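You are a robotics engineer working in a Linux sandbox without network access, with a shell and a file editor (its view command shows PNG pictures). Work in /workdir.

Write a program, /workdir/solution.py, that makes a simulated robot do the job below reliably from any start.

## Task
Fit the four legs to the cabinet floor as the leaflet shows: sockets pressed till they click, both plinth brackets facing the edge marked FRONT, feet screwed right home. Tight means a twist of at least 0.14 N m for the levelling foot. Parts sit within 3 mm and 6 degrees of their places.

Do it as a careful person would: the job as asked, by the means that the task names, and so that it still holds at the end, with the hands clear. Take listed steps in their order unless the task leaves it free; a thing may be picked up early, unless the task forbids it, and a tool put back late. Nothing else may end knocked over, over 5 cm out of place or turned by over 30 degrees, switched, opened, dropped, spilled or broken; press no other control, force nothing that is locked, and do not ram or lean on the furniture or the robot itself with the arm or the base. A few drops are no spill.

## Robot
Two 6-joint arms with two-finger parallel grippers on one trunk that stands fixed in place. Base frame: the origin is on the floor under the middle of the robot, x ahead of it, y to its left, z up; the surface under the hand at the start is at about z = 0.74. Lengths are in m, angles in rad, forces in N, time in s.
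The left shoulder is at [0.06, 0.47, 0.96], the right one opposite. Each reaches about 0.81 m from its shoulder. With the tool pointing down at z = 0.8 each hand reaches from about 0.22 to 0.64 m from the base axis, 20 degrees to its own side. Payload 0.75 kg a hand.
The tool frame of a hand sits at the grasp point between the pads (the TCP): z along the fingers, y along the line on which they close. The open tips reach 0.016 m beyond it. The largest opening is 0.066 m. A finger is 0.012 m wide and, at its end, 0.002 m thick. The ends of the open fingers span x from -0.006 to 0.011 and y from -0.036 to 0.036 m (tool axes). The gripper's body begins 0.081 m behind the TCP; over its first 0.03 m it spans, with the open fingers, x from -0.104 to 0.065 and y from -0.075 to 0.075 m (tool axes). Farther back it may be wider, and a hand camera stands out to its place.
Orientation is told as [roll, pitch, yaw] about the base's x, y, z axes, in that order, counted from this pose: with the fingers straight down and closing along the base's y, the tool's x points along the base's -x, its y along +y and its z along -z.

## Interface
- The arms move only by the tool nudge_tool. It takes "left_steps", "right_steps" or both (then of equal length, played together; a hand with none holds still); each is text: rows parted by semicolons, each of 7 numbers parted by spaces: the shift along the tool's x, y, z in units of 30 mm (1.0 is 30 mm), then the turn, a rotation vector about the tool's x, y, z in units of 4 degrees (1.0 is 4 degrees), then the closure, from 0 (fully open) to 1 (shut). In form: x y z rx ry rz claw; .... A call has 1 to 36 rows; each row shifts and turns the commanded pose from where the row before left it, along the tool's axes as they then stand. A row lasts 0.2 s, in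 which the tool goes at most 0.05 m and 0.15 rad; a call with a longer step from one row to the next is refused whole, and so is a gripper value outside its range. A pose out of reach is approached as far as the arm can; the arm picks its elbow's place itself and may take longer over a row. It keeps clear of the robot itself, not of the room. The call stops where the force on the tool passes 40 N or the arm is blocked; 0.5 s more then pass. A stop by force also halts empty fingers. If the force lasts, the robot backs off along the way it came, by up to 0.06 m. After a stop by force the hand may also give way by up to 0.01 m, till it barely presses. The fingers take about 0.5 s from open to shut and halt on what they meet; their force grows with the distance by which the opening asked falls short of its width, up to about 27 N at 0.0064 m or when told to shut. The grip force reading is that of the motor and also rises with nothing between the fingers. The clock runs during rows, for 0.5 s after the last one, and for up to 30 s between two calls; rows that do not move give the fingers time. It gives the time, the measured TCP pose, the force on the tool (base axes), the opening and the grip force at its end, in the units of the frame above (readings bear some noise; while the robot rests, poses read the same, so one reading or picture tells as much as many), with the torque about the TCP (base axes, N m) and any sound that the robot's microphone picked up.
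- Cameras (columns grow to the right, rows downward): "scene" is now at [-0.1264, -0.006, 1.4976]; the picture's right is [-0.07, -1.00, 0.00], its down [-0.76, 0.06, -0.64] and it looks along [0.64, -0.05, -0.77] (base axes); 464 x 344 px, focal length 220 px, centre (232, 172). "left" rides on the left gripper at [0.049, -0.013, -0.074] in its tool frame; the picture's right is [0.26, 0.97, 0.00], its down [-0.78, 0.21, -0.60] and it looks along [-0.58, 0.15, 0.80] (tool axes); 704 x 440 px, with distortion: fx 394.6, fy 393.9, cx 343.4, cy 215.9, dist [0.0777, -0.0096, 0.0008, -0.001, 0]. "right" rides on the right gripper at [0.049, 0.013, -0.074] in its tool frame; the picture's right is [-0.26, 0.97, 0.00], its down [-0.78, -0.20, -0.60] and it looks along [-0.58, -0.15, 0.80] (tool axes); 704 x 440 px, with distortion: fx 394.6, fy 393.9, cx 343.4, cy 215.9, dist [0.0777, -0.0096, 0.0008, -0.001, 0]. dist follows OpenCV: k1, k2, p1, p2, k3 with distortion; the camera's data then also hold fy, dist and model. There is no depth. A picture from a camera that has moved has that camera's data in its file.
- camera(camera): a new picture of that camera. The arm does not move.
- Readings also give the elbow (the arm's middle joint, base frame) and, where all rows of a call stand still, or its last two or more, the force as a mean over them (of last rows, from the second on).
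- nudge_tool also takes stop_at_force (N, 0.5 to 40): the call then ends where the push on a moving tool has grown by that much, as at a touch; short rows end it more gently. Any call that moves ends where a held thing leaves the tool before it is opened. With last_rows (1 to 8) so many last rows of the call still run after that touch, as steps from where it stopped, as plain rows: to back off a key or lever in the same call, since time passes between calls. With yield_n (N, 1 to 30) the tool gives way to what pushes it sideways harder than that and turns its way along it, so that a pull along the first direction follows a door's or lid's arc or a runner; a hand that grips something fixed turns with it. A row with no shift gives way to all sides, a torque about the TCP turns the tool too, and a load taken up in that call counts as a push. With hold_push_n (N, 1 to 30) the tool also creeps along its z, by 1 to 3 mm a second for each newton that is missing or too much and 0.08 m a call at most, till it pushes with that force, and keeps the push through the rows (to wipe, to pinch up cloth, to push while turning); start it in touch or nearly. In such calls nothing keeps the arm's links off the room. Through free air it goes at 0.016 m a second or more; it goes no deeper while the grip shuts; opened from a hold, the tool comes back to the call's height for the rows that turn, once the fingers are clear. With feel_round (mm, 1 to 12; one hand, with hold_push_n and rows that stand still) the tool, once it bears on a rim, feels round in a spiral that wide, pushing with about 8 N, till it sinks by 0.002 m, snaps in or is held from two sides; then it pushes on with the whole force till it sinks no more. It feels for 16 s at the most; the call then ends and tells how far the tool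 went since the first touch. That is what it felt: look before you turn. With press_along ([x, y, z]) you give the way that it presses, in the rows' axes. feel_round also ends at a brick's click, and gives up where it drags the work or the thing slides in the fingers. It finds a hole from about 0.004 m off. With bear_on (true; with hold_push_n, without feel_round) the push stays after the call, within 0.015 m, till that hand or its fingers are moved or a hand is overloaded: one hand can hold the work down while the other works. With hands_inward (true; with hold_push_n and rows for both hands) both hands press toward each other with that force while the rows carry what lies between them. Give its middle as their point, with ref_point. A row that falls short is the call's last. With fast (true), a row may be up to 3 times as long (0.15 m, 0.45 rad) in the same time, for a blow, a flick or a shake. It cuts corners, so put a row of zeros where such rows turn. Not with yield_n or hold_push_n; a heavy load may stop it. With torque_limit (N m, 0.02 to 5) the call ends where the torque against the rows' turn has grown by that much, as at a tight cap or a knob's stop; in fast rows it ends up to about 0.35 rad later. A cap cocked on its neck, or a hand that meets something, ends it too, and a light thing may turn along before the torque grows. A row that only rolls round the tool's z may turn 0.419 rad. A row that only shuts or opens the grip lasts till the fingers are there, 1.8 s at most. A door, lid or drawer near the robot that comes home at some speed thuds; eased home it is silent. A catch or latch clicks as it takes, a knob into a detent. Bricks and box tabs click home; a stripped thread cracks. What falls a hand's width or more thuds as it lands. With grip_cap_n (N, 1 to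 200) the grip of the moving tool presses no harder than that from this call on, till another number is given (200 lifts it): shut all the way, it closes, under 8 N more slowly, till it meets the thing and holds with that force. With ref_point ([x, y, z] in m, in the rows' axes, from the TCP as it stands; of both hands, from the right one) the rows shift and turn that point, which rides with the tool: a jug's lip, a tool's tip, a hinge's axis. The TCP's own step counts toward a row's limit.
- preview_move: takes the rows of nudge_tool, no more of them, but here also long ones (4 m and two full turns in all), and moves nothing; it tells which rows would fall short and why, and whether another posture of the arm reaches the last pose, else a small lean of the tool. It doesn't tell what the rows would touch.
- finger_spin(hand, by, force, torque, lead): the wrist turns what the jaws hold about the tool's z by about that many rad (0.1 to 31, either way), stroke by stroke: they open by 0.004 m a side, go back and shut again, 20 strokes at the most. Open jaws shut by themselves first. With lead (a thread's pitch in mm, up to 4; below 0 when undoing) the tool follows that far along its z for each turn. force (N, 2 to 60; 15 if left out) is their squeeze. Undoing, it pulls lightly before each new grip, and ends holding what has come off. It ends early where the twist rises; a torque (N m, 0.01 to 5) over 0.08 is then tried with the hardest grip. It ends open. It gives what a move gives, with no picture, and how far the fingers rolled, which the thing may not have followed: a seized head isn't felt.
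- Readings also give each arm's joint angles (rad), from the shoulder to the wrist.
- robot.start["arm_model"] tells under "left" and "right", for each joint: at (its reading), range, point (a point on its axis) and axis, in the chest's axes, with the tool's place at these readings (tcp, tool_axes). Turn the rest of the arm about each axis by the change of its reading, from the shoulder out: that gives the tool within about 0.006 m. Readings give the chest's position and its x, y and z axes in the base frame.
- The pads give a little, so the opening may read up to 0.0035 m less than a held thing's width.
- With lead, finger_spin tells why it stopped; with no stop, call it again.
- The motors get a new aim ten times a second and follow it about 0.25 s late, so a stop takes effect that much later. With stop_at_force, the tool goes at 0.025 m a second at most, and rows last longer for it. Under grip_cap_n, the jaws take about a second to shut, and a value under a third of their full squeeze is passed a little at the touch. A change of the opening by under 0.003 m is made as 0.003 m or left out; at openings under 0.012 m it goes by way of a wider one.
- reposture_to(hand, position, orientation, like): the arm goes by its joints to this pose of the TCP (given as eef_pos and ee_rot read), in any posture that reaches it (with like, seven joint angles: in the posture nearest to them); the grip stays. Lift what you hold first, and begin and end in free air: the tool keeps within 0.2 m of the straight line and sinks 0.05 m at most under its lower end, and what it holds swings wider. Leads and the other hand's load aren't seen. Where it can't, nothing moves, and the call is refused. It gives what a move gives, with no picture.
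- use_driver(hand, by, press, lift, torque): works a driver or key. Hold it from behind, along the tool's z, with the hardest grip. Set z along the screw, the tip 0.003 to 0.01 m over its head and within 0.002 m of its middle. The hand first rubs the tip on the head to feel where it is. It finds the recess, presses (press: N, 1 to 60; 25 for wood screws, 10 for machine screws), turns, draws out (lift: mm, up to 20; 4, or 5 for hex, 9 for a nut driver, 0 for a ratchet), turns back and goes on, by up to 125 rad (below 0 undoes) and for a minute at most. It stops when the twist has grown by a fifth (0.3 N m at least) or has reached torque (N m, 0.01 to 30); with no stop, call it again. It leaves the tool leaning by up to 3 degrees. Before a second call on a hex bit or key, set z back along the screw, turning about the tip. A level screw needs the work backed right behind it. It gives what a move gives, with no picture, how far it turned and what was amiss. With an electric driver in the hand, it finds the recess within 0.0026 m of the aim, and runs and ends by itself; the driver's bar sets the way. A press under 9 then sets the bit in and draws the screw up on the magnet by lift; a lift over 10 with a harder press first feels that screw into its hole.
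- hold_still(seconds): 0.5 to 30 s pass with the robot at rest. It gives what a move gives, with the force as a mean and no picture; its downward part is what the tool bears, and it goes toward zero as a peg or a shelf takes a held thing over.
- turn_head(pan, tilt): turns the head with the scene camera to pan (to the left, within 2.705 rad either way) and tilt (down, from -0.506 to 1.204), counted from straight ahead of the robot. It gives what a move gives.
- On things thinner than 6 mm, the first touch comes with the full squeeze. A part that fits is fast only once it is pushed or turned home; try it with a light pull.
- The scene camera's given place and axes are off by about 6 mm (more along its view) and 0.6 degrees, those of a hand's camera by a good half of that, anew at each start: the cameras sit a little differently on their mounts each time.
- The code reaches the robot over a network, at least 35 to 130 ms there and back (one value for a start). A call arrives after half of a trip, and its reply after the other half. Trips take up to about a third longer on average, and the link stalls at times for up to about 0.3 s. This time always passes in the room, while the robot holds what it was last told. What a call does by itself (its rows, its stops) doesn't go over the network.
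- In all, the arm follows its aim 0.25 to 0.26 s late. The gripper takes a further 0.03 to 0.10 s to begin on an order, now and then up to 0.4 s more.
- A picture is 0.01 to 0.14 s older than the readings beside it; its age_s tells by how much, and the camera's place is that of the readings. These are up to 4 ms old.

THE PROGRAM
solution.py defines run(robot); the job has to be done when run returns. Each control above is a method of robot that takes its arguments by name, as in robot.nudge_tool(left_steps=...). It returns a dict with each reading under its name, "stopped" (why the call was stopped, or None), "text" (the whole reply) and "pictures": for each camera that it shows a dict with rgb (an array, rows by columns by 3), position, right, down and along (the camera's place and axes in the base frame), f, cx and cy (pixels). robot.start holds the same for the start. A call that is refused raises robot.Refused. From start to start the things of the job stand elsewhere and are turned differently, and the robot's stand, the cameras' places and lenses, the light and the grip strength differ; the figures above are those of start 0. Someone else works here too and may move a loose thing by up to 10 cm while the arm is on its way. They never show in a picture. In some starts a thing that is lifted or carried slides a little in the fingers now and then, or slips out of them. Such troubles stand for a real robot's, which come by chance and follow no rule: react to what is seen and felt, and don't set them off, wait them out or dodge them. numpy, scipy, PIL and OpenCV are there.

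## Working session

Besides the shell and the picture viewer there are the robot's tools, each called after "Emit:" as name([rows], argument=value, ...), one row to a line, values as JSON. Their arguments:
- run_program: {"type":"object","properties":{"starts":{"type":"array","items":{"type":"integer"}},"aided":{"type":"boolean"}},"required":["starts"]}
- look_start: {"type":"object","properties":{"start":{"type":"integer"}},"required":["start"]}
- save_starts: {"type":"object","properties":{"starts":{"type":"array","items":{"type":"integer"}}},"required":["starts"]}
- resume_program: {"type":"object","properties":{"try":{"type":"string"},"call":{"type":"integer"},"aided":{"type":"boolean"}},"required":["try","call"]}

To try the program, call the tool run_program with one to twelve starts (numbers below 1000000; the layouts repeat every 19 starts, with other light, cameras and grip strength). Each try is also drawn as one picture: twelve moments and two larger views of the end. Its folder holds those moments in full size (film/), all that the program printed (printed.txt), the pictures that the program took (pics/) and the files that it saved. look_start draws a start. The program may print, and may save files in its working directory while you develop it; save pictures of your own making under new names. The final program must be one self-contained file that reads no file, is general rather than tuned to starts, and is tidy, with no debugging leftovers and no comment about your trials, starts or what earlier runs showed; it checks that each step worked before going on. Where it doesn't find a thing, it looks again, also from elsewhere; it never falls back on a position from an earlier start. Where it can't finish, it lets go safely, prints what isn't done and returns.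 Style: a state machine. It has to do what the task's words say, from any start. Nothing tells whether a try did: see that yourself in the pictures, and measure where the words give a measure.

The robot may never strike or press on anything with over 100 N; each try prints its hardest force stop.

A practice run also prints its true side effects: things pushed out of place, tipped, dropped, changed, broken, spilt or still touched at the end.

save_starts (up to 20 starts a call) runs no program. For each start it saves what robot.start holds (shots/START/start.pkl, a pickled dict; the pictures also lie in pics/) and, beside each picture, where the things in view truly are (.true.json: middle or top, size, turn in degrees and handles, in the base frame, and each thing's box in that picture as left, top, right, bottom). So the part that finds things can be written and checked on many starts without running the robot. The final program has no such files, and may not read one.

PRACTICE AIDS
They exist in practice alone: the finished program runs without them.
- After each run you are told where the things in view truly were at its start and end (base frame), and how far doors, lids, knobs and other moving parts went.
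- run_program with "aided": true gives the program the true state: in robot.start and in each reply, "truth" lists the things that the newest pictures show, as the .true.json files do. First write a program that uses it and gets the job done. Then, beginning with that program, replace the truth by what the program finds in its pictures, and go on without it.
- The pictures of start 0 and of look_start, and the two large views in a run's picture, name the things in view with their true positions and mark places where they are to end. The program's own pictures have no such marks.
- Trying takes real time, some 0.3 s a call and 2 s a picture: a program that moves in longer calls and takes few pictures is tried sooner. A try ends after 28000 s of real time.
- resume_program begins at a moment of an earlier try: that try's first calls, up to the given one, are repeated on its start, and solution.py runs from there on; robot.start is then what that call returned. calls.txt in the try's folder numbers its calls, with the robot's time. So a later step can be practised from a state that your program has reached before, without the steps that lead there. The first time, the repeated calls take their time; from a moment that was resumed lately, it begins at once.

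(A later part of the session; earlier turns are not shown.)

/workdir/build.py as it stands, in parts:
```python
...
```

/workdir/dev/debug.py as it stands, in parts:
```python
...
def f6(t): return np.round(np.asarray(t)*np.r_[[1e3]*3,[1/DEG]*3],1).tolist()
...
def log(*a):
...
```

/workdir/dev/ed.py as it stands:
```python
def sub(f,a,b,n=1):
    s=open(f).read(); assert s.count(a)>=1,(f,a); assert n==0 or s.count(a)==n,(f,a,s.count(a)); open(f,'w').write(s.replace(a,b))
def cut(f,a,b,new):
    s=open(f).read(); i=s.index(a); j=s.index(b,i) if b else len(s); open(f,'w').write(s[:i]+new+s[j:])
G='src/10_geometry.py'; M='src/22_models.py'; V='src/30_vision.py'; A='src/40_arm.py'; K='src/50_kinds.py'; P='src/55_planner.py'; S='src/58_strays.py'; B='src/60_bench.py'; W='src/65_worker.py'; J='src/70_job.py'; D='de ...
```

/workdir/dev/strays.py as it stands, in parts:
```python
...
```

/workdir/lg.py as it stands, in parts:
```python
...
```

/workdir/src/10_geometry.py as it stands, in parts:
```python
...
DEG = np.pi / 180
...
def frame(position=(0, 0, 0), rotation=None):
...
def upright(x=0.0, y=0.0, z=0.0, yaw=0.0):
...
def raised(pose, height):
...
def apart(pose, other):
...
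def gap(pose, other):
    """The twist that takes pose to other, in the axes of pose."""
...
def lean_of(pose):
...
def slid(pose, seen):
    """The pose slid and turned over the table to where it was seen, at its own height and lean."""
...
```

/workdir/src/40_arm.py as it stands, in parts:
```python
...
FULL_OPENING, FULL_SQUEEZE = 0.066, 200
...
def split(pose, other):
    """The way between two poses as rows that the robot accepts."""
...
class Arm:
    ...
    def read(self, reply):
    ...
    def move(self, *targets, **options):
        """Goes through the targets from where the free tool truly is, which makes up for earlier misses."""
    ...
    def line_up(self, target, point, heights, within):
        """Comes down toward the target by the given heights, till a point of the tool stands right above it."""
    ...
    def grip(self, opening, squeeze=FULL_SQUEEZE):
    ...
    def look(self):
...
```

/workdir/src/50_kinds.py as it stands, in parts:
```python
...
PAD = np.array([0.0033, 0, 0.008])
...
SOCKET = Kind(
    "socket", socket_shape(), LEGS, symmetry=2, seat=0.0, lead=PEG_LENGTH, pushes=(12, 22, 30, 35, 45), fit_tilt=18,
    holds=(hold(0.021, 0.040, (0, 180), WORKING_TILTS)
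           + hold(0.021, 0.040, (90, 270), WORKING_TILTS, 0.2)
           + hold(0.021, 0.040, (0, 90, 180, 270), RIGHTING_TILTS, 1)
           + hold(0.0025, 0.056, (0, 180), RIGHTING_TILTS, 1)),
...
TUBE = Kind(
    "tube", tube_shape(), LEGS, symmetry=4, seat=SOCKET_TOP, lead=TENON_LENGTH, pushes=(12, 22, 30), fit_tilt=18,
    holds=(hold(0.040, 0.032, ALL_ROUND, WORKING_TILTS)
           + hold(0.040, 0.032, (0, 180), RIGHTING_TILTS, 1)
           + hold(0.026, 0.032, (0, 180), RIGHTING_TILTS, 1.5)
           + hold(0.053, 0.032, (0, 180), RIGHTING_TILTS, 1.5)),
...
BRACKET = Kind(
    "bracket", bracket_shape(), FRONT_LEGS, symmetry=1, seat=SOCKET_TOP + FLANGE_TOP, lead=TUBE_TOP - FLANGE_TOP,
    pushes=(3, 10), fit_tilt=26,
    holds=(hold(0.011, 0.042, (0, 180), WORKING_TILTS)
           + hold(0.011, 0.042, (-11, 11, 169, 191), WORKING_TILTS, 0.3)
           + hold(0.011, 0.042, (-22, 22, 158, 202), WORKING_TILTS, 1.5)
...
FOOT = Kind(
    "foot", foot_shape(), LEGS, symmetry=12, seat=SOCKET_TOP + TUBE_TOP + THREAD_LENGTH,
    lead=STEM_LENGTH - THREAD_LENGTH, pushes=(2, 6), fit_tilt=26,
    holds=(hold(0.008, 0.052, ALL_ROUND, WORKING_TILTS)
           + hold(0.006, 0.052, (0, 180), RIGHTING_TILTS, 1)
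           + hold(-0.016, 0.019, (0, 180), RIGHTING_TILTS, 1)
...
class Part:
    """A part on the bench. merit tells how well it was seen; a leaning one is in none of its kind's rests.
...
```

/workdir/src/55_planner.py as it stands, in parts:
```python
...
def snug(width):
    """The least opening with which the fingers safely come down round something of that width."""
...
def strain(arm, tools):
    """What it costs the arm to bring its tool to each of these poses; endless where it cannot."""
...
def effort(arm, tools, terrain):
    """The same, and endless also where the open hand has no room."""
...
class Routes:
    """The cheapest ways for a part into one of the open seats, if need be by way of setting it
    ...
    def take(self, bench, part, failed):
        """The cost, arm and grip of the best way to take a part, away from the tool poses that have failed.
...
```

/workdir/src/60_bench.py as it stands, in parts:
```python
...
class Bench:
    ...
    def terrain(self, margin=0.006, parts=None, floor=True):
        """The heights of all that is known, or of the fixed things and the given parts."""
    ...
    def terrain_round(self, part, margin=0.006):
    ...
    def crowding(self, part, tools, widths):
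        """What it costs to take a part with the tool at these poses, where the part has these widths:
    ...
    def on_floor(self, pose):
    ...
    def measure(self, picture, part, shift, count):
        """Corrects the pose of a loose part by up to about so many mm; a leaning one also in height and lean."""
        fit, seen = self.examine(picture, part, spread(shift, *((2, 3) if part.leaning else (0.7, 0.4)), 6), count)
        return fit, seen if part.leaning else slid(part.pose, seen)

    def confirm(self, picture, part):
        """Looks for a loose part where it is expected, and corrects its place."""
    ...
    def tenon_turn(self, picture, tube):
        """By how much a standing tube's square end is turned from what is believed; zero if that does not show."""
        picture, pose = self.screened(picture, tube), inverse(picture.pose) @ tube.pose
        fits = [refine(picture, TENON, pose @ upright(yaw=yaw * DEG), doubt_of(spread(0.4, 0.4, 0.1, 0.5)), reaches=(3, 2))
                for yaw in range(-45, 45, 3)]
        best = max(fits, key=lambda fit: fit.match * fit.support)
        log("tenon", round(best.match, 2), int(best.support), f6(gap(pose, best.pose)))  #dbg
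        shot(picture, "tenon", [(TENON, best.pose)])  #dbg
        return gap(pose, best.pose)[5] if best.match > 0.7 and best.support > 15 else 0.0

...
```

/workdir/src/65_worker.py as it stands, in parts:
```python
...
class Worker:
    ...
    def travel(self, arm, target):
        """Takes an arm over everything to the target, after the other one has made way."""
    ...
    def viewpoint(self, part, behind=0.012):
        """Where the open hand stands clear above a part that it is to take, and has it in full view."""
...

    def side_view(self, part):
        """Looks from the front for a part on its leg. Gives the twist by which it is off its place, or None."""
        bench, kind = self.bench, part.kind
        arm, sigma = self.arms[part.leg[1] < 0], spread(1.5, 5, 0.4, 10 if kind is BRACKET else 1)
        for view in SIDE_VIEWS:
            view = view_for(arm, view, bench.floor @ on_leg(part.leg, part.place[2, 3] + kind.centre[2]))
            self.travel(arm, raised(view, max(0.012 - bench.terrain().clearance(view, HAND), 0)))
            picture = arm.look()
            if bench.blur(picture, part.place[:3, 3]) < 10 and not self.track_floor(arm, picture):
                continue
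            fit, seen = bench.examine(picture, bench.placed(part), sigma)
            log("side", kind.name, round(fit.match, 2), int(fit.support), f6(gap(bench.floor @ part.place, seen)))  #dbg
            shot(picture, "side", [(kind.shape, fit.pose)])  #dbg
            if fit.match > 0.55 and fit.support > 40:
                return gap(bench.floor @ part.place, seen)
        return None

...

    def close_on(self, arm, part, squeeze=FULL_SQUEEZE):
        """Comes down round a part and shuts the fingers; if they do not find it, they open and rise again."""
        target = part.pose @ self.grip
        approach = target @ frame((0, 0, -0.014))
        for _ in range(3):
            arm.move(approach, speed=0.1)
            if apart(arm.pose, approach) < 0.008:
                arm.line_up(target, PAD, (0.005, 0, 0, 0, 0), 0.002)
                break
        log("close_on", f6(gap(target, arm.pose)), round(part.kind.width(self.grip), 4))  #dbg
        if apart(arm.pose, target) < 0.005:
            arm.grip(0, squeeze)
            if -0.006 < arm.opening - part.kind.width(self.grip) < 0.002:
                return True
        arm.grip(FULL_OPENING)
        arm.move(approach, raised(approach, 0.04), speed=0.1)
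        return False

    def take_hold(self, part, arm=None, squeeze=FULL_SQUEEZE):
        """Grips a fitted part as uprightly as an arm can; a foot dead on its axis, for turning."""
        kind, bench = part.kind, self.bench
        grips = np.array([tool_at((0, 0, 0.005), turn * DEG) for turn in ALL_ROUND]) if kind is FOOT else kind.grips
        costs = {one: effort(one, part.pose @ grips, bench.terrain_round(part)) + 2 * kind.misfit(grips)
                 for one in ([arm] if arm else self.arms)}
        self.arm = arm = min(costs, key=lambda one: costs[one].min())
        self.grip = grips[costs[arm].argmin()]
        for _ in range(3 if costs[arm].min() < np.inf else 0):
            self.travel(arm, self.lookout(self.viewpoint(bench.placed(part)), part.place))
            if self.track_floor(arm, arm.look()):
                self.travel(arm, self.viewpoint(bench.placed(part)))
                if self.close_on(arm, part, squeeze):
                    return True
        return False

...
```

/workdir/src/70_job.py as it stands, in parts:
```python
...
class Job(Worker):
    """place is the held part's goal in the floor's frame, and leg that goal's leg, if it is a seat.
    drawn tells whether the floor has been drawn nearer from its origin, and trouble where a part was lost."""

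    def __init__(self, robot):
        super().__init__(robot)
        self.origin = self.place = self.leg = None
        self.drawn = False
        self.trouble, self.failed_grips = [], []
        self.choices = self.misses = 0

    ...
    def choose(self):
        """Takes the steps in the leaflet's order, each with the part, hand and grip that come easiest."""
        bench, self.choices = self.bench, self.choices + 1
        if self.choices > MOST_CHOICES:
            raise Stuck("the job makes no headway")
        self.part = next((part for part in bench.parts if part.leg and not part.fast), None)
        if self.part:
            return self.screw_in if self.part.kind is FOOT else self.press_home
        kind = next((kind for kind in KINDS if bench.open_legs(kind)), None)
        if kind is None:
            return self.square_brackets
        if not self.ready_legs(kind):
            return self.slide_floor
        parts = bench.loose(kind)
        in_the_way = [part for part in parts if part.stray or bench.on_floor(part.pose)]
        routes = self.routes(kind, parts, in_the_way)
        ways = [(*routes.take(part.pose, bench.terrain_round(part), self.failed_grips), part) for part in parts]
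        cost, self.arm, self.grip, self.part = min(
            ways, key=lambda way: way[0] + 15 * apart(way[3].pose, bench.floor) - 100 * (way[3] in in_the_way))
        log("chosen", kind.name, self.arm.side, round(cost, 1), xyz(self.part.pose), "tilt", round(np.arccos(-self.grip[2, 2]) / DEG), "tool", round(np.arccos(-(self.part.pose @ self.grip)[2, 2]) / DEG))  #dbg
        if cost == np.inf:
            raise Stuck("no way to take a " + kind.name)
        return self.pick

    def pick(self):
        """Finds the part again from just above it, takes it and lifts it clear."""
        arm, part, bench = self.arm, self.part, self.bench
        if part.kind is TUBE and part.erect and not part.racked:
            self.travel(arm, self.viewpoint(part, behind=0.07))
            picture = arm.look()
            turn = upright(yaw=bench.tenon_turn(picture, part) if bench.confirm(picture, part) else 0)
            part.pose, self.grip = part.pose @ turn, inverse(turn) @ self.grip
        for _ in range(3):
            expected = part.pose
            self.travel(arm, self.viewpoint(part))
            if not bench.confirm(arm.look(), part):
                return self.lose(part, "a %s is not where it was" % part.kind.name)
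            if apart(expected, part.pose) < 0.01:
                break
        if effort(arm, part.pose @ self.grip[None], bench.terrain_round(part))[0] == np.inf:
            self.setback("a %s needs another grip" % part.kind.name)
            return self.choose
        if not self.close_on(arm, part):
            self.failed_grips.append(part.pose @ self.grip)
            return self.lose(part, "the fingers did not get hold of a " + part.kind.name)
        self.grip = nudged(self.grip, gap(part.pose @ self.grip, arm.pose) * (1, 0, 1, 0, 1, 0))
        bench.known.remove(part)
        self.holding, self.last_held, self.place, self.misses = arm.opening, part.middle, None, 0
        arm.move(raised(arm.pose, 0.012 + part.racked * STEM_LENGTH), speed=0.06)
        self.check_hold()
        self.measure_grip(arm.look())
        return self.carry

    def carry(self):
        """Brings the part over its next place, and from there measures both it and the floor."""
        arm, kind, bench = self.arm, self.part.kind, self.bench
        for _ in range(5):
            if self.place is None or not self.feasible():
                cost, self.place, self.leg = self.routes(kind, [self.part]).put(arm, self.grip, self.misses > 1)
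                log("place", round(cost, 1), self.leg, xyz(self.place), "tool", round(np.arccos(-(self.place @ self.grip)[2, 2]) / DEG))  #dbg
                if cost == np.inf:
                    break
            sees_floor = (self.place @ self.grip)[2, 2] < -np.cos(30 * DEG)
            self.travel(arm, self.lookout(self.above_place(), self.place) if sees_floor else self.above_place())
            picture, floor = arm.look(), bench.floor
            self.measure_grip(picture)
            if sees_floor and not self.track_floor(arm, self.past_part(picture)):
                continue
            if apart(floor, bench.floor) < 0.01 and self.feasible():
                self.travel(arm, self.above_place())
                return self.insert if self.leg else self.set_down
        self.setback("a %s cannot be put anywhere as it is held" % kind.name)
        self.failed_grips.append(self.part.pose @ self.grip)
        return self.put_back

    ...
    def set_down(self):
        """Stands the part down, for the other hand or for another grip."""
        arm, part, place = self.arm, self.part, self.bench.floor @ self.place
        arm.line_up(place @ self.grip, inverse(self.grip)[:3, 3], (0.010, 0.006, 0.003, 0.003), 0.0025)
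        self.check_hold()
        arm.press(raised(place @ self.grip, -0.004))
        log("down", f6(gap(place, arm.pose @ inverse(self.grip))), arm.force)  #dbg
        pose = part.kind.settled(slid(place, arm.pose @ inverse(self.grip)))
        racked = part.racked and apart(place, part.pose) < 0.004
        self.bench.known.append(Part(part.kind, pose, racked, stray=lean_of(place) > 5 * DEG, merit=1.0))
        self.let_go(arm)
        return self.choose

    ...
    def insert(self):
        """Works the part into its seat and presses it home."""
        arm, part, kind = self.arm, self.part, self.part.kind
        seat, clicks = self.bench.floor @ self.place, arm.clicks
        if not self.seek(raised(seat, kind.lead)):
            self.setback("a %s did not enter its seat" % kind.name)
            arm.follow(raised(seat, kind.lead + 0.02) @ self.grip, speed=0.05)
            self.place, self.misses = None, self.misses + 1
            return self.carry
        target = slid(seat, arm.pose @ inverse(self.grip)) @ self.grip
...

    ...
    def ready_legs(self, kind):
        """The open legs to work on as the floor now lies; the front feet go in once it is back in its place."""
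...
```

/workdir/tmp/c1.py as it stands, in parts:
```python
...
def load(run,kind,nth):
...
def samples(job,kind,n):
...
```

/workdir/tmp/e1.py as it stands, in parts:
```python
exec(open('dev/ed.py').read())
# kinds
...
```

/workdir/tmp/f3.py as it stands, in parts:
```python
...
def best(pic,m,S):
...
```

```bash
cd /workdir && cat > tmp/e2.py <<'EOF'
exec(open('dev/ed.py').read())
sub(B,'''        return fit, seen if part.leaning else slid(part.pose, seen)
''','''        if part.kind.round:
            seen = seen @ upright(yaw=-gap(part.pose, seen)[5])
        return fit, seen if part.leaning else slid(part.pose, seen)
''')
sub(B,"believed; zero if that does not show.","believed; None if that does not show.")
sub(B,"if best.match > 0.7 and best.support > 15 else 0.0","if best.match > 0.65 and best.support > 15 else None")
sub(W,'''    def side_view(self, part):''','''    def find_tenon(self, tube):
        """Looks how a standing tube's square end is turned, and tells whether that showed."""
        self.travel(self.arm, self.viewpoint(tube, behind=0.07))
        picture = self.arm.look()
        turn = self.bench.tenon_turn(picture, tube) if self.bench.confirm(picture, tube) else None
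        if turn is not None:
            tube.pose, self.grip = tube.pose @ upright(yaw=turn), upright(yaw=-turn) @ self.grip
        return turn is not None

    def side_view(self, part):''')
cut(W,'    def close_on(self','    def take_hold(','''    def close_on(self, arm, part, squeeze=FULL_SQUEEZE):
        """Comes down round a part and shuts the fingers; if they do not find it, they open and rise again."""
        target, width, opening = part.pose @ self.grip, part.kind.width(self.grip), FULL_OPENING
        approach = target @ frame((0, 0, -0.014))
        if self.bench.crowding(part, target[None], [width]) > 0:
            opening = snug(width)
            arm.grip(opening)
            arm.move(self.viewpoint(part, behind=0), speed=0.1)
        for _ in range(3):
            arm.move(approach, speed=0.1)
            if apart(arm.pose, approach) < 0.008:
                arm.line_up(target, PAD, (0.005, 0, 0, 0, 0), 0.002)
                break
        log("close_on", f6(gap(target, arm.pose)), round(width, 4), round(opening, 3))  #dbg
        if apart(arm.pose, target) < 0.005:
            arm.grip(0, squeeze)
            if -0.006 < arm.opening - width < 0.002:
                return True
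        arm.grip(opening)
        arm.move(approach, raised(approach, 0.04), speed=0.1)
        arm.grip(FULL_OPENING)
        return False

''')
sub(J,"if part.stray or bench.on_floor","if part.leaning or bench.on_floor")
sub(J,"routes.take(part.pose, bench.terrain_round(part), self.failed_grips)","routes.take(bench, part, self.failed_grips)")
cut(J,'''        if part.kind is TUBE and part.erect and not part.racked:''','''        for _ in range(3):
            expected''','''        self.tries = 2
        if part.kind is TUBE and not part.racked:
            self.tries *= part.erect and (self.find_tenon(part) or bench.on_floor(part.pose))
''')
sub(J,'''        if effort(arm, part.pose @ self.grip[None], bench.terrain_round(part))[0] == np.inf:
''','''        tool = part.pose @ self.grip[None]
        if strain(arm, tool) + bench.crowding(part, tool, [part.kind.width(self.grip)]) == np.inf:
''')
sub(J,"self.holding, self.last_held, self.place, self.misses = arm.opening, part.middle, None, 0","self.holding, self.last_held, self.place = arm.opening, part.middle, None")
sub(J,"self.misses > 1)","self.tries == 0)")
sub(J,"self.place, self.misses = None, self.misses + 1","self.place, self.tries = None, self.tries - 1")
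sub(J,"self.choices = self.misses = 0","self.choices = self.tries = 0")
sub(J,"racked, stray=lean_of(place) > 5 * DEG, merit=1.0))","racked, leaning, merit=1.0))")
sub(J,'''        racked = part.racked and apart(place, part.pose) < 0.004
''','''        racked, leaning = (flag and apart(place, part.pose) < 0.004 for flag in (part.racked, part.leaning))
''')
sub(J,'''    drawn tells whether the floor has been drawn nearer from its origin, and trouble where a part was lost."""''','''    tries is how often the part may yet be tried there before it is set down and taken anew.
    drawn tells whether the floor has been drawn nearer from its origin, and trouble where a part was lost."""''')
EOF
python3 tmp/e2.py; cat > tmp/c2.py <<'EOF'
src=open('/workdir/tmp/c1.py').read().split("if __name__")[0]; exec(src)
for kind,nth in ((TUBE,2),(FOOT,1),(FOOT,3),(SOCKET,2),(BRACKET,0)):
    res=[]; ts=[]
    for run in ('038_start27','038_start53'):
        job=load(run,kind,nth); b=job.bench; t=time.time()
        R=Routes(job.arms,b.terrain(),b.edge,kind,b.floor,job.ready_legs(kind),True); t=time.time()-t
        for pose,i in samples(job,kind,40):
            t0=time.time(); c=R.take(b,Part(kind,pose),[])[0]; ts.append(time.time()-t0)
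            res.append((i,c<np.inf,min(c,60)))
    res=np.array(res)
    print(kind.name,nth,len(kind.grips),'%.0fs %.2fs'%(t,max(ts)),*['\n   rest %d: %s'%(i,res[res[:,0]==i,1:].mean(0).round(2)) for i in range(len(kind.rests))],flush=True)
EOF
python3 tmp/c2.py
```

```text
tube 2 358 2s 0.29s 
   rest 0: [0.95 9.83] 
   rest 1: [ 0.83 30.39]
foot 1 348 4s 0.30s 
   rest 0: [ 0.89 18.38] 
   rest 1: [ 0.73 27.79] 
   rest 2: [ 0.86 40.94]
foot 3 348 2s 0.32s 
   rest 0: [ 0.79 20.28] 
   rest 1: [ 0.88 21.57] 
   rest 2: [ 0.85 40.71]
socket 2 166 2s 0.05s 
   rest 0: [1.   2.15] 
   rest 1: [ 0.57 38.47] 
   rest 2: [ 0.75 35.33] 
   rest 3: [ 0.8  44.53]
bracket 0 160 2s 0.04s 
   rest 0: [ 0.91 10.98] 
   rest 1: [ 0.72 30.63]
```

```bash
cd /workdir && cat > tmp/e3.py <<'EOF'
exec(open('dev/ed.py').read())
sub(J,'''        self.tries = 2
        if part.kind is TUBE and not part.racked:
            self.tries *= part.erect and (self.find_tenon(part) or bench.on_floor(part.pose))
''','''        unsure = part.kind is TUBE and not part.racked
        if unsure and part.erect:
            unsure = not (self.find_tenon(part) or bench.on_floor(part.pose))
        self.tries = 0 if unsure else 2
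''')
EOF
python3 tmp/e3.py; python3 build.py dev tmp/chaos.py
```

```text
dev 2387 lines
```

Emit:
run_program(starts=[39,41,43,5,8,14], aided=true)

```text
start 39: the program ran to its end; ended at 663 s after 404 calls; force stops 0; side effects: none; picture: runs/041_start39/film.png
truly, at the start (base frame, m): cabinet floor middle [0.549, 0.004, 0.749], turned -100.0 degrees; leg tube middle [0.469, -0.301, 0.788], turned -86.0 degrees; leg tube middle [0.543, -0.296, 0.788], turned -86.0 degrees; leg tube middle [0.618, -0.291, 0.788], turned -86.0 degrees; leg tube middle [0.693, -0.286, 0.788], turned -86.0 degrees; plinth bracket middle [0.669, 0.277, 0.748], turned -74.0 degrees; plinth bracket middle [0.694, 0.387, 0.748], turned -105.0 degrees; leg socket middle [0.454, 0.256, 0.76], turned -88.0 degrees; levelling foot middle [0.474, -0.385, 0.767], turned -86.0 degrees; leg socket middle [0.403, 0.38, 0.76], turned -98.0 degrees; levelling foot middle [0.549, -0.38, 0.767], turned -86.0 degrees; leg socket middle [0.567, 0.277, 0.76], turned -96.0 degrees; levelling foot middle [0.624, -0.375, 0.767], turned -86.0 degrees; leg socket middle [0.549, 0.399, 0.76], turned -107.0 degrees; levelling foot middle [0.699, -0.37, 0.767], turned -86.0 degrees; leg rack middle [0.584, -0.336, 0.754], turned -86.0 degrees
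truly, at the end (base frame, m): cabinet floor middle [0.422, 0.014, 0.749], turned -91.0 degrees; leg tube middle [0.34, 0.151, 0.807], turned 179.0 degrees; leg tube middle [0.334, -0.12, 0.807], turned -91.0 degrees; leg tube middle [0.504, -0.124, 0.807], turned -91.0 degrees; leg tube middle [0.659, -0.022, 0.759], turned -58.0 degrees; plinth bracket middle [0.669, 0.277, 0.748], turned -74.0 degrees; plinth bracket middle [0.694, 0.387, 0.748], turned -105.0 degrees; leg socket middle [0.341, 0.151, 0.768], turned -91.0 degrees; levelling foot middle [0.474, -0.385, 0.767], turned -86.0 degrees; leg socket middle [0.511, 0.147, 0.767], turned -91.0 degrees; levelling foot middle [0.549, -0.38, 0.767], turned -86.0 degrees; leg socket middle [0.334, -0.119, 0.768], turned -91.0 degrees; levelling foot middle [0.624, -0.375, 0.767], turned -86.0 degrees; leg socket middle [0.504, -0.124, 0.768], turned -91.0 degrees; levelling foot middle [0.699, -0.37, 0.767], turned -86.0 degrees; leg rack middle [0.584, -0.336, 0.754], turned -86.0 degrees
Setback: a socket slipped out
Setback: a socket slipped out
Setback: a tube slipped out
Setback: a tube slipped out
Setback: a tube slipped out
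Stopping: no way to take a tube
Not done: tube of the back left leg, bracket of the front left leg, bracket of the front right leg, foot of the front left leg, foot of the front right leg, foot of the back left leg, foot of the back right leg

start 41: the program ran to its end; ended at 705 s after 410 calls; force stops 0; side effects: cl tube0 on the floor; picture: runs/041_start41/film.png
truly, at the start (base frame, m): cabinet floor middle [0.55, -0.008, 0.749], turned -75.0 degrees; leg tube middle [0.453, -0.284, 0.788], turned -91.0 degrees; leg tube middle [0.528, -0.285, 0.788], turned -91.0 degrees; leg tube middle [0.603, -0.287, 0.788], turned -91.0 degrees; leg tube middle [0.678, -0.288, 0.788], turned -91.0 degrees; plinth bracket middle [0.687, 0.281, 0.748], turned -58.0 degrees; plinth bracket middle [0.7, 0.374, 0.748], turned -141.0 degrees; leg socket middle [0.426, 0.277, 0.76], turned -84.0 degrees; levelling foot middle [0.452, -0.368, 0.767], turned -91.0 degrees; leg socket middle [0.448, 0.412, 0.76], turned -95.0 degrees; levelling foot middle [0.527, -0.369, 0.767], turned -91.0 degrees; leg socket middle [0.576, 0.258, 0.76], turned -96.0 degrees; levelling foot middle [0.602, -0.371, 0.767], turned -91.0 degrees; leg socket middle [0.572, 0.359, 0.76], turned -86.0 degrees; levelling foot middle [0.677, -0.372, 0.767], turned -91.0 degrees
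truly, at the end (base frame, m): cabinet floor middle [0.412, 0.003, 0.749], turned -90.0 degrees; leg tube middle [0.528, -0.285, 0.788], turned -91.0 degrees; leg tube middle [0.603, -0.287, 0.788], turned -91.0 degrees; leg tube middle [0.678, -0.288, 0.788], turned -91.0 degrees; plinth bracket middle [0.687, 0.281, 0.748], turned -58.0 degrees; plinth bracket middle [0.7, 0.374, 0.748], turned -141.0 degrees; leg socket middle [0.327, 0.138, 0.768], turned -90.0 degrees; levelling foot middle [0.452, -0.369, 0.767], turned -91.0 degrees; leg socket middle [0.498, -0.132, 0.768], turned -90.0 degrees; levelling foot middle [0.527, -0.369, 0.767], turned -91.0 degrees; leg socket middle [0.328, -0.132, 0.768], turned -90.0 degrees; levelling foot middle [0.602, -0.371, 0.767], turned -91.0 degrees; leg socket middle [0.497, 0.138, 0.768], turned -90.0 degrees; levelling foot middle [0.677, -0.372, 0.767], turned -91.0 degrees; leg rack middle [0.565, -0.328, 0.754], turned -91.0 degrees; cabinet leg leaflet middle [0.894, 0.081, 0.873], turned -82.0 degrees
Setback: a socket slipped out
Setback: a socket slipped out
Setback: a tube slipped out
Stopping: not found: tube
Not done: tube of the front left leg, tube of the front right leg, tube of the back left leg, tube of the back right leg, bracket of the front left leg, bracket of the front right leg, foot of the front left leg, foot of the front right leg, foot of the back left leg, foot of the back right leg

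start 43: the program ran to its end; ended at 1876 s after 1041 calls; force stops 0; side effects: none; picture: runs/041_start43/film.png
truly, at the start (base frame, m): cabinet floor middle [0.545, -0.039, 0.749], turned -87.0 degrees; leg tube middle [0.405, -0.304, 0.788], turned -92.0 degrees; leg tube middle [0.48, -0.307, 0.788], turned -92.0 degrees; leg tube middle [0.555, -0.31, 0.788], turned -92.0 degrees; leg tube middle [0.63, -0.313, 0.788], turned -92.0 degrees; plinth bracket middle [0.612, 0.207, 0.748], turned -49.0 degrees; plinth bracket middle [0.666, 0.305, 0.748], turned -119.0 degrees; leg socket middle [0.36, 0.201, 0.76], turned -86.0 degrees; levelling foot middle [0.401, -0.388, 0.767], turned -92.0 degrees; leg socket middle [0.348, 0.324, 0.76], turned -99.0 degrees; levelling foot middle [0.476, -0.391, 0.767], turned -92.0 degrees; leg socket middle [0.523, 0.213, 0.76], turned -89.0 degrees; levelling foot middle [0.551, -0.394, 0.767], turned -92.0 degrees; leg socket middle [0.484, 0.336, 0.76], turned -85.0 degrees; levelling foot middle [0.626, -0.397, 0.767], turned -92.0 degrees; leg rack middle [0.516, -0.35, 0.754], turned -92.0 degrees
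truly, at the end (base frame, m): cabinet floor middle [0.536, -0.038, 0.749], turned -86.0 degrees; leg tube middle [0.629, -0.167, 0.806], turned -86.0 degrees; leg tube middle [0.443, 0.092, 0.806], turned -86.0 degrees; leg tube middle [0.613, 0.103, 0.807], turned -86.0 degrees; plinth bracket middle [0.435, 0.091, 0.806], turned -86.0 degrees; plinth bracket middle [0.452, -0.178, 0.806], turned -87.0 degrees; leg socket middle [0.46, -0.178, 0.767], turned -86.0 degrees; levelling foot middle [0.629, -0.167, 0.842], turned -56.0 degrees; leg socket middle [0.613, 0.102, 0.768], turned -86.0 degrees; levelling foot middle [0.613, 0.103, 0.842], turned -15.0 degrees; leg socket middle [0.443, 0.092, 0.768], turned -86.0 degrees; levelling foot middle [0.46, -0.178, 0.842], turned -56.0 degrees; leg socket middle [0.63, -0.167, 0.767], turned 94.0 degrees; levelling foot middle [0.443, 0.092, 0.842], turned -27.0 degrees; leg rack middle [0.515, -0.35, 0.754], turned -92.0 degrees
Setback: a socket slipped out
Setback: the fingers did not get hold of a socket
Setback: a socket slipped out
Setback: a tube slipped out
Setback: a tube slipped out
Setback: a tube is not right home
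Setback: a bracket slipped out
Setback: a foot slipped out
Setback: a foot slipped out
Setback: a foot is not where it was
All four legs are fitted.

start 5: the program ran to its end; ended at 2137 s after 1195 calls; force stops 0; side effects: none; picture: runs/041_start5/film.png
truly, at the start (base frame, m): cabinet floor middle [0.545, -0.039, 0.749], turned -87.0 degrees; leg tube middle [0.405, -0.304, 0.788], turned -92.0 degrees; leg tube middle [0.48, -0.307, 0.788], turned -92.0 degrees; leg tube middle [0.555, -0.31, 0.788], turned -92.0 degrees; leg tube middle [0.63, -0.313, 0.788], turned -92.0 degrees; plinth bracket middle [0.612, 0.207, 0.748], turned -49.0 degrees; plinth bracket middle [0.666, 0.305, 0.748], turned -119.0 degrees; leg socket middle [0.36, 0.201, 0.76], turned -86.0 degrees; levelling foot middle [0.401, -0.388, 0.767], turned -92.0 degrees; leg socket middle [0.348, 0.324, 0.76], turned -99.0 degrees; levelling foot middle [0.476, -0.391, 0.767], turned -92.0 degrees; leg socket middle [0.523, 0.213, 0.76], turned -89.0 degrees; levelling foot middle [0.551, -0.394, 0.767], turned -92.0 degrees; leg socket middle [0.484, 0.336, 0.76], turned -85.0 degrees; levelling foot middle [0.626, -0.397, 0.767], turned -92.0 degrees; leg rack middle [0.516, -0.35, 0.754], turned -92.0 degrees
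truly, at the end (base frame, m): cabinet floor middle [0.535, -0.036, 0.749], turned -86.0 degrees; leg tube middle [0.459, -0.176, 0.806], turned -86.0 degrees; leg tube middle [0.611, 0.105, 0.806], turned 92.0 degrees; leg tube middle [0.628, -0.165, 0.806], turned -87.0 degrees; leg tube middle [0.441, 0.094, 0.806], turned -86.0 degrees; plinth bracket middle [0.433, 0.093, 0.806], turned -86.0 degrees; plinth bracket middle [0.451, -0.176, 0.806], turned -87.0 degrees; leg socket middle [0.459, -0.176, 0.767], turned -86.0 degrees; levelling foot middle [0.628, -0.165, 0.842], turned -44.0 degrees; leg socket middle [0.611, 0.105, 0.767], turned -86.0 degrees; levelling foot middle [0.611, 0.105, 0.842], turned -28.0 degrees; leg socket middle [0.441, 0.094, 0.767], turned -86.0 degrees; levelling foot middle [0.459, -0.176, 0.842], turned -57.0 degrees; leg socket middle [0.628, -0.165, 0.767], turned 94.0 degrees; levelling foot middle [0.441, 0.094, 0.842], turned -26.0 degrees; leg rack middle [0.514, -0.35, 0.754], turned -92.0 degrees
Setback: a socket slipped out
Setback: a socket slipped out
Setback: a tube slipped out
Setback: a tube is not right home
Setback: a tube slipped out
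Setback: a tube is not where it was
Setback: the fingers did not get hold of a tube
Setback: a tube slipped out
Setback: a bracket slipped out
Setback: a bracket slipped out
Setback: a foot slipped out
Setback: the fingers did not get hold of a foot
Setback: a foot slipped out
All four legs are fitted.

start 8: the program ran to its end; ended at 417 s after 235 calls; force stops 0; side effects: cl socket0 on the floor; picture: runs/041_start8/film.png
truly, at the start (base frame, m): cabinet floor middle [0.486, -0.068, 0.749], turned -80.0 degrees; leg tube middle [0.436, -0.343, 0.788], turned -97.0 degrees; leg tube middle [0.511, -0.352, 0.788], turned -97.0 degrees; leg tube middle [0.585, -0.362, 0.788], turned -97.0 degrees; leg tube middle [0.659, -0.372, 0.788], turned -97.0 degrees; plinth bracket middle [0.606, 0.205, 0.748], turned -87.0 degrees; plinth bracket middle [0.722, 0.278, 0.748], turned -121.0 degrees; leg socket middle [0.385, 0.206, 0.76], turned -60.0 degrees; levelling foot middle [0.425, -0.426, 0.767], turned -97.0 degrees; leg socket middle [0.39, 0.32, 0.76], turned -130.0 degrees; levelling foot middle [0.5, -0.436, 0.767], turned -97.0 degrees; leg socket middle [0.518, 0.192, 0.76], turned -106.0 degrees; levelling foot middle [0.574, -0.445, 0.767], turned -97.0 degrees; leg socket middle [0.498, 0.304, 0.76], turned -86.0 degrees; levelling foot middle [0.649, -0.455, 0.767], turned -97.0 degrees; leg rack middle [0.542, -0.399, 0.754], turned -97.0 degrees
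truly, at the end (base frame, m): cabinet floor middle [0.486, -0.068, 0.749], turned -80.0 degrees; leg tube middle [0.436, -0.343, 0.788], turned -97.0 degrees; leg tube middle [0.511, -0.352, 0.788], turned -97.0 degrees; leg tube middle [0.585, -0.362, 0.788], turned -97.0 degrees; leg tube middle [0.659, -0.372, 0.788], turned -97.0 degrees; plinth bracket middle [0.606, 0.205, 0.748], turned -87.0 degrees; plinth bracket middle [0.722, 0.278, 0.748], turned -121.0 degrees; levelling foot middle [0.425, -0.426, 0.767], turned -97.0 degrees; leg socket middle [0.39, 0.32, 0.76], turned -130.0 degrees; levelling foot middle [0.5, -0.436, 0.767], turned -97.0 degrees; leg socket middle [0.38, 0.051, 0.767], turned -80.0 degrees; levelling foot middle [0.574, -0.445, 0.767], turned -97.0 degrees; leg socket middle [0.498, 0.304, 0.76], turned -86.0 degrees; levelling foot middle [0.649, -0.455, 0.767], turned -97.0 degrees; leg rack middle [0.542, -0.399, 0.754], turned -97.0 degrees
Setback: a socket slipped out
Stopping: not found: socket
Not done: socket of the front right leg, socket of the back left leg, socket of the back right leg, tube of the front left leg, tube of the front right leg, tube of the back left leg, tube of the back right leg, bracket of the front left leg, bracket of the front right leg, foot of the front left leg, foot of the front right leg, foot of the back left leg, foot of the back right leg

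start 14: the program ran to its end; ended at 650 s after 407 calls; force stops 0; side effects: none; picture: runs/041_start14/film.png
truly, at the start (base frame, m): cabinet floor middle [0.549, -0.006, 0.749], turned -88.0 degrees; leg tube middle [0.448, -0.319, 0.788], turned -94.0 degrees; leg tube middle [0.522, -0.325, 0.788], turned -94.0 degrees; leg tube middle [0.597, -0.33, 0.788], turned -94.0 degrees; leg tube middle [0.672, -0.336, 0.788], turned -94.0 degrees; plinth bracket middle [0.644, 0.27, 0.748], turned -84.0 degrees; plinth bracket middle [0.693, 0.398, 0.748], turned -151.0 degrees; leg socket middle [0.411, 0.26, 0.76], turned -60.0 degrees; levelling foot middle [0.442, -0.403, 0.767], turned -94.0 degrees; leg socket middle [0.416, 0.358, 0.76], turned -81.0 degrees; levelling foot middle [0.516, -0.409, 0.767], turned -94.0 degrees; leg socket middle [0.521, 0.259, 0.76], turned -110.0 degrees; levelling foot middle [0.591, -0.414, 0.767], turned -94.0 degrees; leg socket middle [0.523, 0.353, 0.76], turned -78.0 degrees; levelling foot middle [0.666, -0.419, 0.767], turned -94.0 degrees; leg rack middle [0.557, -0.369, 0.754], turned -94.0 degrees
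truly, at the end (base frame, m): cabinet floor middle [0.416, -0.006, 0.749], turned -89.0 degrees; leg tube middle [0.46, -0.262, 0.759], turned -96.0 degrees; leg tube middle [0.333, -0.143, 0.807], turned -89.0 degrees; leg tube middle [0.737, -0.234, 0.759], turned 158.0 degrees; leg tube middle [0.503, -0.14, 0.806], turned -89.0 degrees; plinth bracket middle [0.644, 0.27, 0.748], turned -84.0 degrees; plinth bracket middle [0.693, 0.398, 0.748], turned -151.0 degrees; leg socket middle [0.333, -0.143, 0.768], turned -89.0 degrees; levelling foot middle [0.442, -0.403, 0.767], turned -94.0 degrees; leg socket middle [0.499, 0.13, 0.768], turned -89.0 degrees; levelling foot middle [0.516, -0.409, 0.767], turned -94.0 degrees; leg socket middle [0.329, 0.128, 0.768], turned -89.0 degrees; levelling foot middle [0.591, -0.414, 0.767], turned -94.0 degrees; leg socket middle [0.503, -0.14, 0.767], turned 91.0 degrees; levelling foot middle [0.666, -0.419, 0.767], turned -94.0 degrees; leg rack middle [0.557, -0.369, 0.754], turned -94.0 degrees
Setback: a socket slipped out
Setback: a socket slipped out
Setback: a socket slipped out
Setback: a tube slipped out
Setback: a tube slipped out
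Stopping: no way to take a tube
Not done: tube of the front left leg, tube of the back left leg, bracket of the front left leg, bracket of the front right leg, foot of the front left leg, foot of the front right leg, foot of the back left leg, foot of the back right leg
```

```bash
cd /workdir; python3 dev/strays.py 41
```

```text
-- _start14
61 socket 1.3 [0.92 0.91 0.73] 0.89 [0.4537 0.0929 0.7644 1.7 0.2] | next 1.3 | true [0.453, 0.089, 0.778, 2.0, 0.0]
   75 CHAOS dropped socket 6 [0.4646 0.1272 0.8176 -62.7 179.5]
85 socket 1.3 [0.92 0.84 0.75] 0.92 [0.4619 0.1201 0.7645 -178.7 0.8] | next 1.29 | true [0.462, 0.116, 0.778, 1.0, 0.0]
   141 CHAOS dropped socket 9 [0.4643 -0.0881 0.8217 6.2 172.1]
151 socket 1.34 [0.89 0.92 0.87] 0.9 [0.4561 -0.0549 0.7656 -157.8 0.5] | next 1.34 | true [0.457, -0.058, 0.778, 22.0, 0.0]
   294 CHAOS dropped tube 2 [0.3695 -0.1597 0.8792 55.4 179.5]
304 tube 1.18 [0.86 0.71 0.74] 0.81 [0.4404 -0.2532 0.7555 35.0 94.1] | next  | true [0.46, -0.258, 0.759, 1.0, 94.0]
   344 CHAOS dropped tube 7 [0.4784 -0.1645 0.8798 73.3 173.9]
380 tube 1.27 [0.93 0.84 0.9 ] 0.77 [0.7424 -0.2125 0.7569 -76.6 95.6] | next 1.27 | true [0.737, -0.234, 0.759, 248.0, 94.0]
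   406 chosen tube left inf [0.4404 -0.2532 0.7555 -4.6 94.1] tilt 0 tool 94
-- _start39
   81 CHAOS dropped socket 9 [0.4596 0.0775 0.848 -37.9 165.3]
91 socket 1.24 [0.73 0.85 0.74] 0.92 [0.5409 0.1325 0.7779 6.1 34.8] | next 1.24 | true [0.539, 0.135, 0.792, 6.0, 35.0]
   91 chosen socket left 12.5 [0.5409 0.1325 0.7779 6.1 34.8] tilt 50 tool 15
   103 CHAOS dropped socket 6 [0.4542 -0.0225 0.8204 -27.8 152.6]
114 socket 1.26 [0.86 0.81 0.75] 0.91 [0.4476 -0.0051 0.7647 144.0 0.3] | next 1.26 | true [0.443, -0.003, 0.778, -36.0, 0.0]
   251 CHAOS dropped tube 2 [0.3715 -0.141 0.8817 -141.5 179.0]
265 tube 1.07 [0.79 0.66 0.62] 0.76 [0.3639 -0.2455 0.7558 -50.6 94.1] | next  | true [0.377, -0.256, 0.759, 101.0, 94.0]
   326 CHAOS dropped tube 9 [0.5829 -0.1477 0.9468 27.4 150.2]
336 tube 0.89 [0.   0.91 0.85] 0.61 [0.6512 -0.0358 0.7527 9.6 94.1] | next 0.89 | true [0.659, -0.022, 0.759, 32.0, 94.0]
   336 chosen tube right 24.8 [0.3639 -0.2455 0.7598 -45.7 94.5] tilt 58 tool 36
376 tube 1.33 [0.92 0.91 0.86] 0.87 [0.3967 0.0536 0.7762 150.8 1.4] | next  | true [0.392, 0.056, 0.8, 250.0, 0.0]
   403 chosen tube left inf [0.6512 -0.0358 0.7527 38.9 94.1] tilt 0 tool 94
-- _start41
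   54 CHAOS dropped socket 5 [0.438 0.1697 0.8152 141.5 179.8]
64 socket 1.21 [0.76 0.87 0.72] 0.85 [0.4547 0.2494 0.7461 11.2 0.4] | next 1.21 | true [0.451, 0.249, 0.76, 11.0, 0.0]
   117 CHAOS dropped socket 8 [0.4739 -0.0736 0.8215 62.3 173.2]
127 socket 1.29 [0.88 0.8  0.78] 0.94 [0.4627 -0.0491 0.7666 -29.0 0.1] | next 1.29 | true [0.461, -0.048, 0.778, -29.0, 0.0]
   266 CHAOS dropped tube 5 [0.4037 -0.1983 0.8788 -66.0 179.5]
-- _start43
   54 CHAOS dropped socket 6 [0.4621 0.0911 0.8223 -132.1 179.5]
64 socket 1.33 [0.87 0.9  0.88] 0.89 [0.4574 0.0771 0.7669 -176.0 0.7] | next 1.32 | true [0.455, 0.078, 0.778, 4.0, 0.0]
   121 SETBACK the fingers did not get hold of a socket
129 socket 1.23 [0.88 0.75 0.86] 0.81 [0.4429 -0.0105 0.7661 48.6 0.9] | next 1.23 | true [0.441, -0.009, 0.778, 49.0, 0.0]
   139 CHAOS dropped socket 8 [0.4617 -0.1065 0.8227 16.6 172.0]
149 socket 1.27 [0.87 0.84 0.81] 0.86 [0.4526 -0.0637 0.7653 -152.4 0.3] | next 1.27 | true [0.45, -0.063, 0.778, 28.0, 0.0]
   306 CHAOS dropped tube 7 [0.4631 -0.2219 0.8743 -33.6 179.7]
316 tube 1.05 [0.82 0.7  0.6 ] 0.69 [0.4559 -0.2381 0.7525 60.1 70.1] | next 1.05 | true [0.464, -0.223, 0.765, 238.0, 71.0]
   316 chosen tube right 14.9 [0.4559 -0.2381 0.7525 57.7 70.1] tilt 50 tool 24
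   346 CHAOS dropped tube 6 [0.4769 -0.1819 0.8786 -34.5 179.0]
356 tube 1.09 [0.68 0.76 0.73] 0.73 [0.5073 -0.2249 0.7563 -64.2 64.7] | next 1.09 | true [0.514, -0.239, 0.769, 204.0, 64.0]
   356 chosen tube right 14.1 [0.5073 -0.2249 0.7563 -65.4 64.7] tilt 51 tool 14
   428 SETBACK a tube is not right home
   502 CHAOS dropped bracket 5 [0.6159 0.2112 0.8955 20.6 165.0]
512 bracket 1.3 [0.92 0.89 0.9 ] 0.79 [0.621 0.2106 0.7404 36.6 0.3] | next 1.3 | true [0.614, 0.208, 0.748, 37.0, 0.0]
   665 CHAOS dropped foot 9 [0.3909 -0.2408 0.9157 41.9 171.5]
675 foot 0.37 [0.02 0.56 0.35] 0.13 [0.3212 -0.1961 0.7818 -85.4 83.1] | next 0.37 | true [0.427, -0.299, 0.789, 16.0, 0.0]
681 foot 1.04 [0.85 0.88 0.85] 0.36 [0.4227 -0.3057 0.8003 -168.8 0.9] | next 1.03 | true [0.427, -0.299, 0.789, 16.0, 0.0]
   694 CHAOS dropped foot 6 [0.3656 -0.0255 0.9093 66.4 172.6]
704 foot 1.12 [0.72 0.79 0.8 ] 0.7 [0.3582 -0.1092 0.7828 -87.9 59.8] | next 1.12 | true [0.359, -0.1, 0.777, 37.0, 59.0]
   704 chosen foot right 15.3 [0.3582 -0.1092 0.7805 -72.4 60.0] tilt 79 tool 19
   726 SETBACK a foot is not where it was
736 foot 1.23 [0.71 0.76 0.82] 0.94 [0.4288 -0.0814 0.7848 -136.6 60.8] | next 1.23 | true [0.437, -0.073, 0.777, 230.0, 59.0]
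-- 1_start5
60 socket -0.49 [0.52 0.41 0.53] -1.94 [0.4205 -0.1018 0.7168 -129.1 119.0] | next -0.51 | true None
   106 CHAOS dropped socket 8 [0.4053 0.1013 0.8397 -75.9 167.5]
116 socket 1.26 [0.84 0.78 0.79] 0.92 [0.396 0.1557 0.7506 36.0 10.6] | next 1.25 | true [0.393, 0.16, 0.764, 36.0, 11.0]
   143 CHAOS dropped socket 7 [0.4913 -0.154 0.8274 69.4 173.0]
153 socket 1.3 [0.92 0.79 0.76] 0.94 [0.4687 -0.0887 0.7632 154.6 0.7] | next 1.3 | true [0.467, -0.085, 0.778, -25.0, 0.0]
   309 CHAOS dropped tube 9 [0.5005 -0.1579 0.8803 60.5 172.9]
319 tube 1.12 [0.78 0.71 0.61] 0.84 [0.4803 -0.2071 0.7612 -113.8 100.4] | next 1.11 | true [0.473, -0.22, 0.764, 69.0, 101.0]
   354 SETBACK a tube is not right home
   376 CHAOS dropped tube 6 [0.5701 -0.2779 0.9462 19.8 164.3]
386 tube 1.18 [0.86 0.84 0.79] 0.7 [0.6278 -0.3167 0.7632 -174.6 1.2] | next 1.18 | true [0.627, -0.314, 0.788, -3.0, 0.0]
   439 chosen tube right 23.9 [0.4803 -0.2071 0.76 -111.7 94.5] tilt 86 tool 9
   442 SETBACK a tube is not where it was
450 tube 1.13 [0.78 0.7  0.59] 0.87 [0.4803 -0.2071 0.7616 -115.1 101.4] | next 1.12 | true [0.472, -0.22, 0.764, 70.0, 101.0]
   450 chosen tube right 24.3 [0.4803 -0.2071 0.7616 -111.4 101.4] tilt 93 tool 8
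   467 chosen tube left 17.6 [0.3925 -0.05 0.7782 -176.6 94.5] tilt 43 tool 52
   476 SETBACK the fingers did not get hold of a tube
486 tube 1.24 [0.78 0.88 0.69] 0.91 [0.3964 -0.0488 0.7736 -177.1 96.1] | next 1.24 | true [0.375, -0.047, 0.777, 5.0, 94.0]
   486 chosen tube left 19.2 [0.3964 -0.0488 0.7736 -176.3 96.1] tilt 51 tool 45
527 tube 1.39 [0.92 0.93 0.87] 0.97 [0.4265 0.025 0.7776 116.2 1.1] | next  | true [0.424, 0.029, 0.8, 197.0, 0.0]
   563 CHAOS dropped bracket 5 [0.6035 0.2008 0.8872 13.2 165.2]
573 bracket 1.34 [0.91 0.89 0.92] 0.88 [0.6338 0.2052 0.7388 22.7 0.4] | next 1.34 | true [0.624, 0.206, 0.748, 23.0, 0.0]
592 bracket 1.32 [0.87 0.91 0.89] 0.85 [0.6571 0.2081 0.7383 -17.5 0.4] | next 1.31 | true [0.646, 0.215, 0.748, -17.0, 0.0]
   671 CHAOS dropped foot 6 [0.4912 -0.1712 0.9104 87.2 173.1]
681 foot 1.13 [0.84 0.8  0.79] 0.64 [0.4583 -0.2365 0.7586 48.8 178.1] | next  | true [0.462, -0.229, 0.761, 118.0, 180.0]
   681 chosen foot right 35.8 [0.4583 -0.2365 0.7586 25.2 178.1] tilt 135 tool 45
   698 chosen foot left 30.1 [0.3563 -0.0174 0.7717 -153.4 180.0] tilt 127 tool 53
   708 SETBACK the fingers did not get hold of a foot
718 foot 1.16 [0.79 0.78 0.76] 0.77 [0.3534 -0.0217 0.7771 45.6 179.0] | next  | true [0.356, -0.013, 0.779, 140.0, 180.0]
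   718 chosen foot right 31.6 [0.3534 -0.0217 0.7771 22.8 179.0] tilt 135 tool 45
   735 chosen foot left 33.0 [0.3198 0.0155 0.7717 -90.0 180.0] tilt 134 tool 46
   753 chosen foot right 12.7 [0.3832 -0.02 0.7795 3.3 60.0] tilt 43 tool 29
   764 CHAOS dropped foot 8 [0.4026 -0.031 0.8224 -51.9 170.4]
774 foot 1.16 [0.78 0.78 0.68] 0.84 [0.3349 -0.0337 0.784 175.8 59.7] | next 1.11 | true [0.343, -0.026, 0.777, 233.0, 59.0]
-- 1_start8
   78 CHAOS dropped socket 9 [0.3643 0.0342 0.8448 -48.3 165.4]
224 socket 0.48 [0.7  0.52 0.16] 0.04 [0.729 -0.1837 0.78 -178.3 69.0] | next 0.48 | true [0.38, 0.051, 0.767, 10.0, 0.0]
230 socket 0.28 [0.34 0.16 0.34] 0.0 [0.7622 -0.1821 0.8982 -72.7 133.3] | next 0.22 | true [0.38, 0.051, 0.767, 10.0, 0.0]
```

```bash
cd /workdir && python3 lg.py 41 43 110 122 -t | cut -c1-220; echo; python3 lg.py 41 43 405 440 -t | cut -c1-200
```

```text
confirm socket 0.92 186 [1.4 1.7 0 0.0 0 -0.1]
line_up 0 [-0.1  1.  -1.2] 0.39
line_up 1 [1.4 3.  3.4] 0.6
line_up 2 [-0.4  2.2  1.5] 0.13
line_up 3 [-2.3 -0.6 -4.9] 0.48
line_up 4 [-1.9 -1.8 -4.7] 0.65
close_on [3.2 0.3 4.3 0 0.6 0.0] 0.0402 0.066
SETBACK the fingers did not get hold of a socket
==121 search socket right None
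truth ['socket' 0.441 -0.009 0.778 49.0 0 'socket' 0.348 0.324 0.76 -9.0 0 'socket' 0.452 0.091 0.768 3.0 0 'socket' 0.484 0.336 0.76 5.0 0]

line_up 1 [-0.4  0.2 -0. ] 0.22
close_on [0.0 0.4 0 -0.1 0.2 -0.0] 0.0319 0.066
held tube 0.8 174 [-0.1 -0.6 -2.1 -0.4 0.1 -0.0] 0.0299
==408 carry tube right 1 -1
truth ['g tube' 0.332 -0.16 0.807 3.0 0 'g tube' 0.502 -0.149 0.806 4.0 0 'g tube' 0.553 -0.31 0.827 -2.0 0 'g tube' 0.63 -0.313 0.788 -2.0 0]
place 4.2 -1 1 [-0.085 0.135 0.03 0 0.0] tool 15
lookout [11.2 0.165]
held tube 0.82 177 [0 0.1 0 0.1 0 0.0] 0.0299
sight right 1.0 69 [0.7 -0.4 -0.1 -0.1 0 -0.0]
==411 insert tube right -1 1
truth ['g tube' 0.332 -0.16 0.807 3.0 0 'g tube' 0.502 -0.149 0.806 4.0 0 'g tube' 0.314 0.106 0.847 4.0 1 'g tube' 0.63 -0.313 0.788 -2.0 0]
line_up 0 [ 0.1 -0.7 -0.2] 0.33
line_up 1 [2.2 1.4 1.1] 0.58
line_up 2 [ 1.5 -0.  -1.9] 0.61
line_up 3 [ 0.5 -0.8 -0.3] 0.32
height [0.5 -0.4 -3.8 0.2 0.2 -0.2] [ 0.  -1.   3.6] 2
height [-1.5 -4.4 -15.1 0.2 1.0 -0.0] [-1.5 -3.8  0.1] 2
height [0.6 1.4 7.1 0.1 -0.6 -0.1] [3.  7.4 7.1] 2
height [0.2 1.1 5.7 0.3 -0.6 -0.2] [ 4.6  9.9 15.8] 2
height [-0.1 0.4 3.2 0.6 -0.6 -0.3] [ 1.7  4.4 23.9] 2
==425 inspect tube right -1 1
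truth ['g tube' 0.332 -0.161 0.807 4.0 0 'g tube' 0.502 -0.149 0.806 4.0 0 'g tube' 0.315 0.108 0.807 4.0 1 'g tube' 0.63 -0.313 0.788 -2.0 0]
sight left 1.0 125 [-1.3 1.9 0.7 -0.1 0 0.3]
side tube 0.88 201 [1.3 -1.0 -1.1 0.8 0.8 -0.0]
SETBACK a tube is not right home
==428 choose tube right -1 1
truth ['g tube' 0.332 -0.161 0.807 4.0 0 'g tube' 0.502 -0.149 0.806 4.0 0 'g tube' 0.315 0.108 0.807 4.0 1 'g tube' 0.63 -0.313 0.788 -2.0 0]
==428 press_home tube right -1 1
truth ['g tube' 0.332 -0.161 0.807 4.0 0 'g tube' 0.502 -0.149 0.806 4.0 0 'g tube' 0.315 0.108 0.807 4.0 1 'g tube' 0.63 -0.313 0.788 -2.0 0]
lookout [4.2 0.04]
sight left 1.0 201 [-0.6 0 -0.9 0 -0.4 -0.0]
line_up 0 [-0.3 -0.7  1.5] 0.28
line_up 1 [ 1.6 -2.1  1. ] 0.6
line_up 2 [ 0.2 -0.3 -1. ] 0.23
close_on [-0.4 0.1 1.0 0 0.2 0.0] 0.0319 0.066
height [0.4 0.2 -1.1 0 0.2 -0.5] [ 0.2 -1.4 16.3] 2
==440 inspect tube left -1 1
truth ['g tube' 0.332 -0.161 0.807 4.0 0 'g tube' 0.502 -0.149 0.806 4.0 0 'g tube' 0.315 0.109 0.807 4.0 1 'g tube' 0.63 -0.313 0.788 -2.0 0]
```

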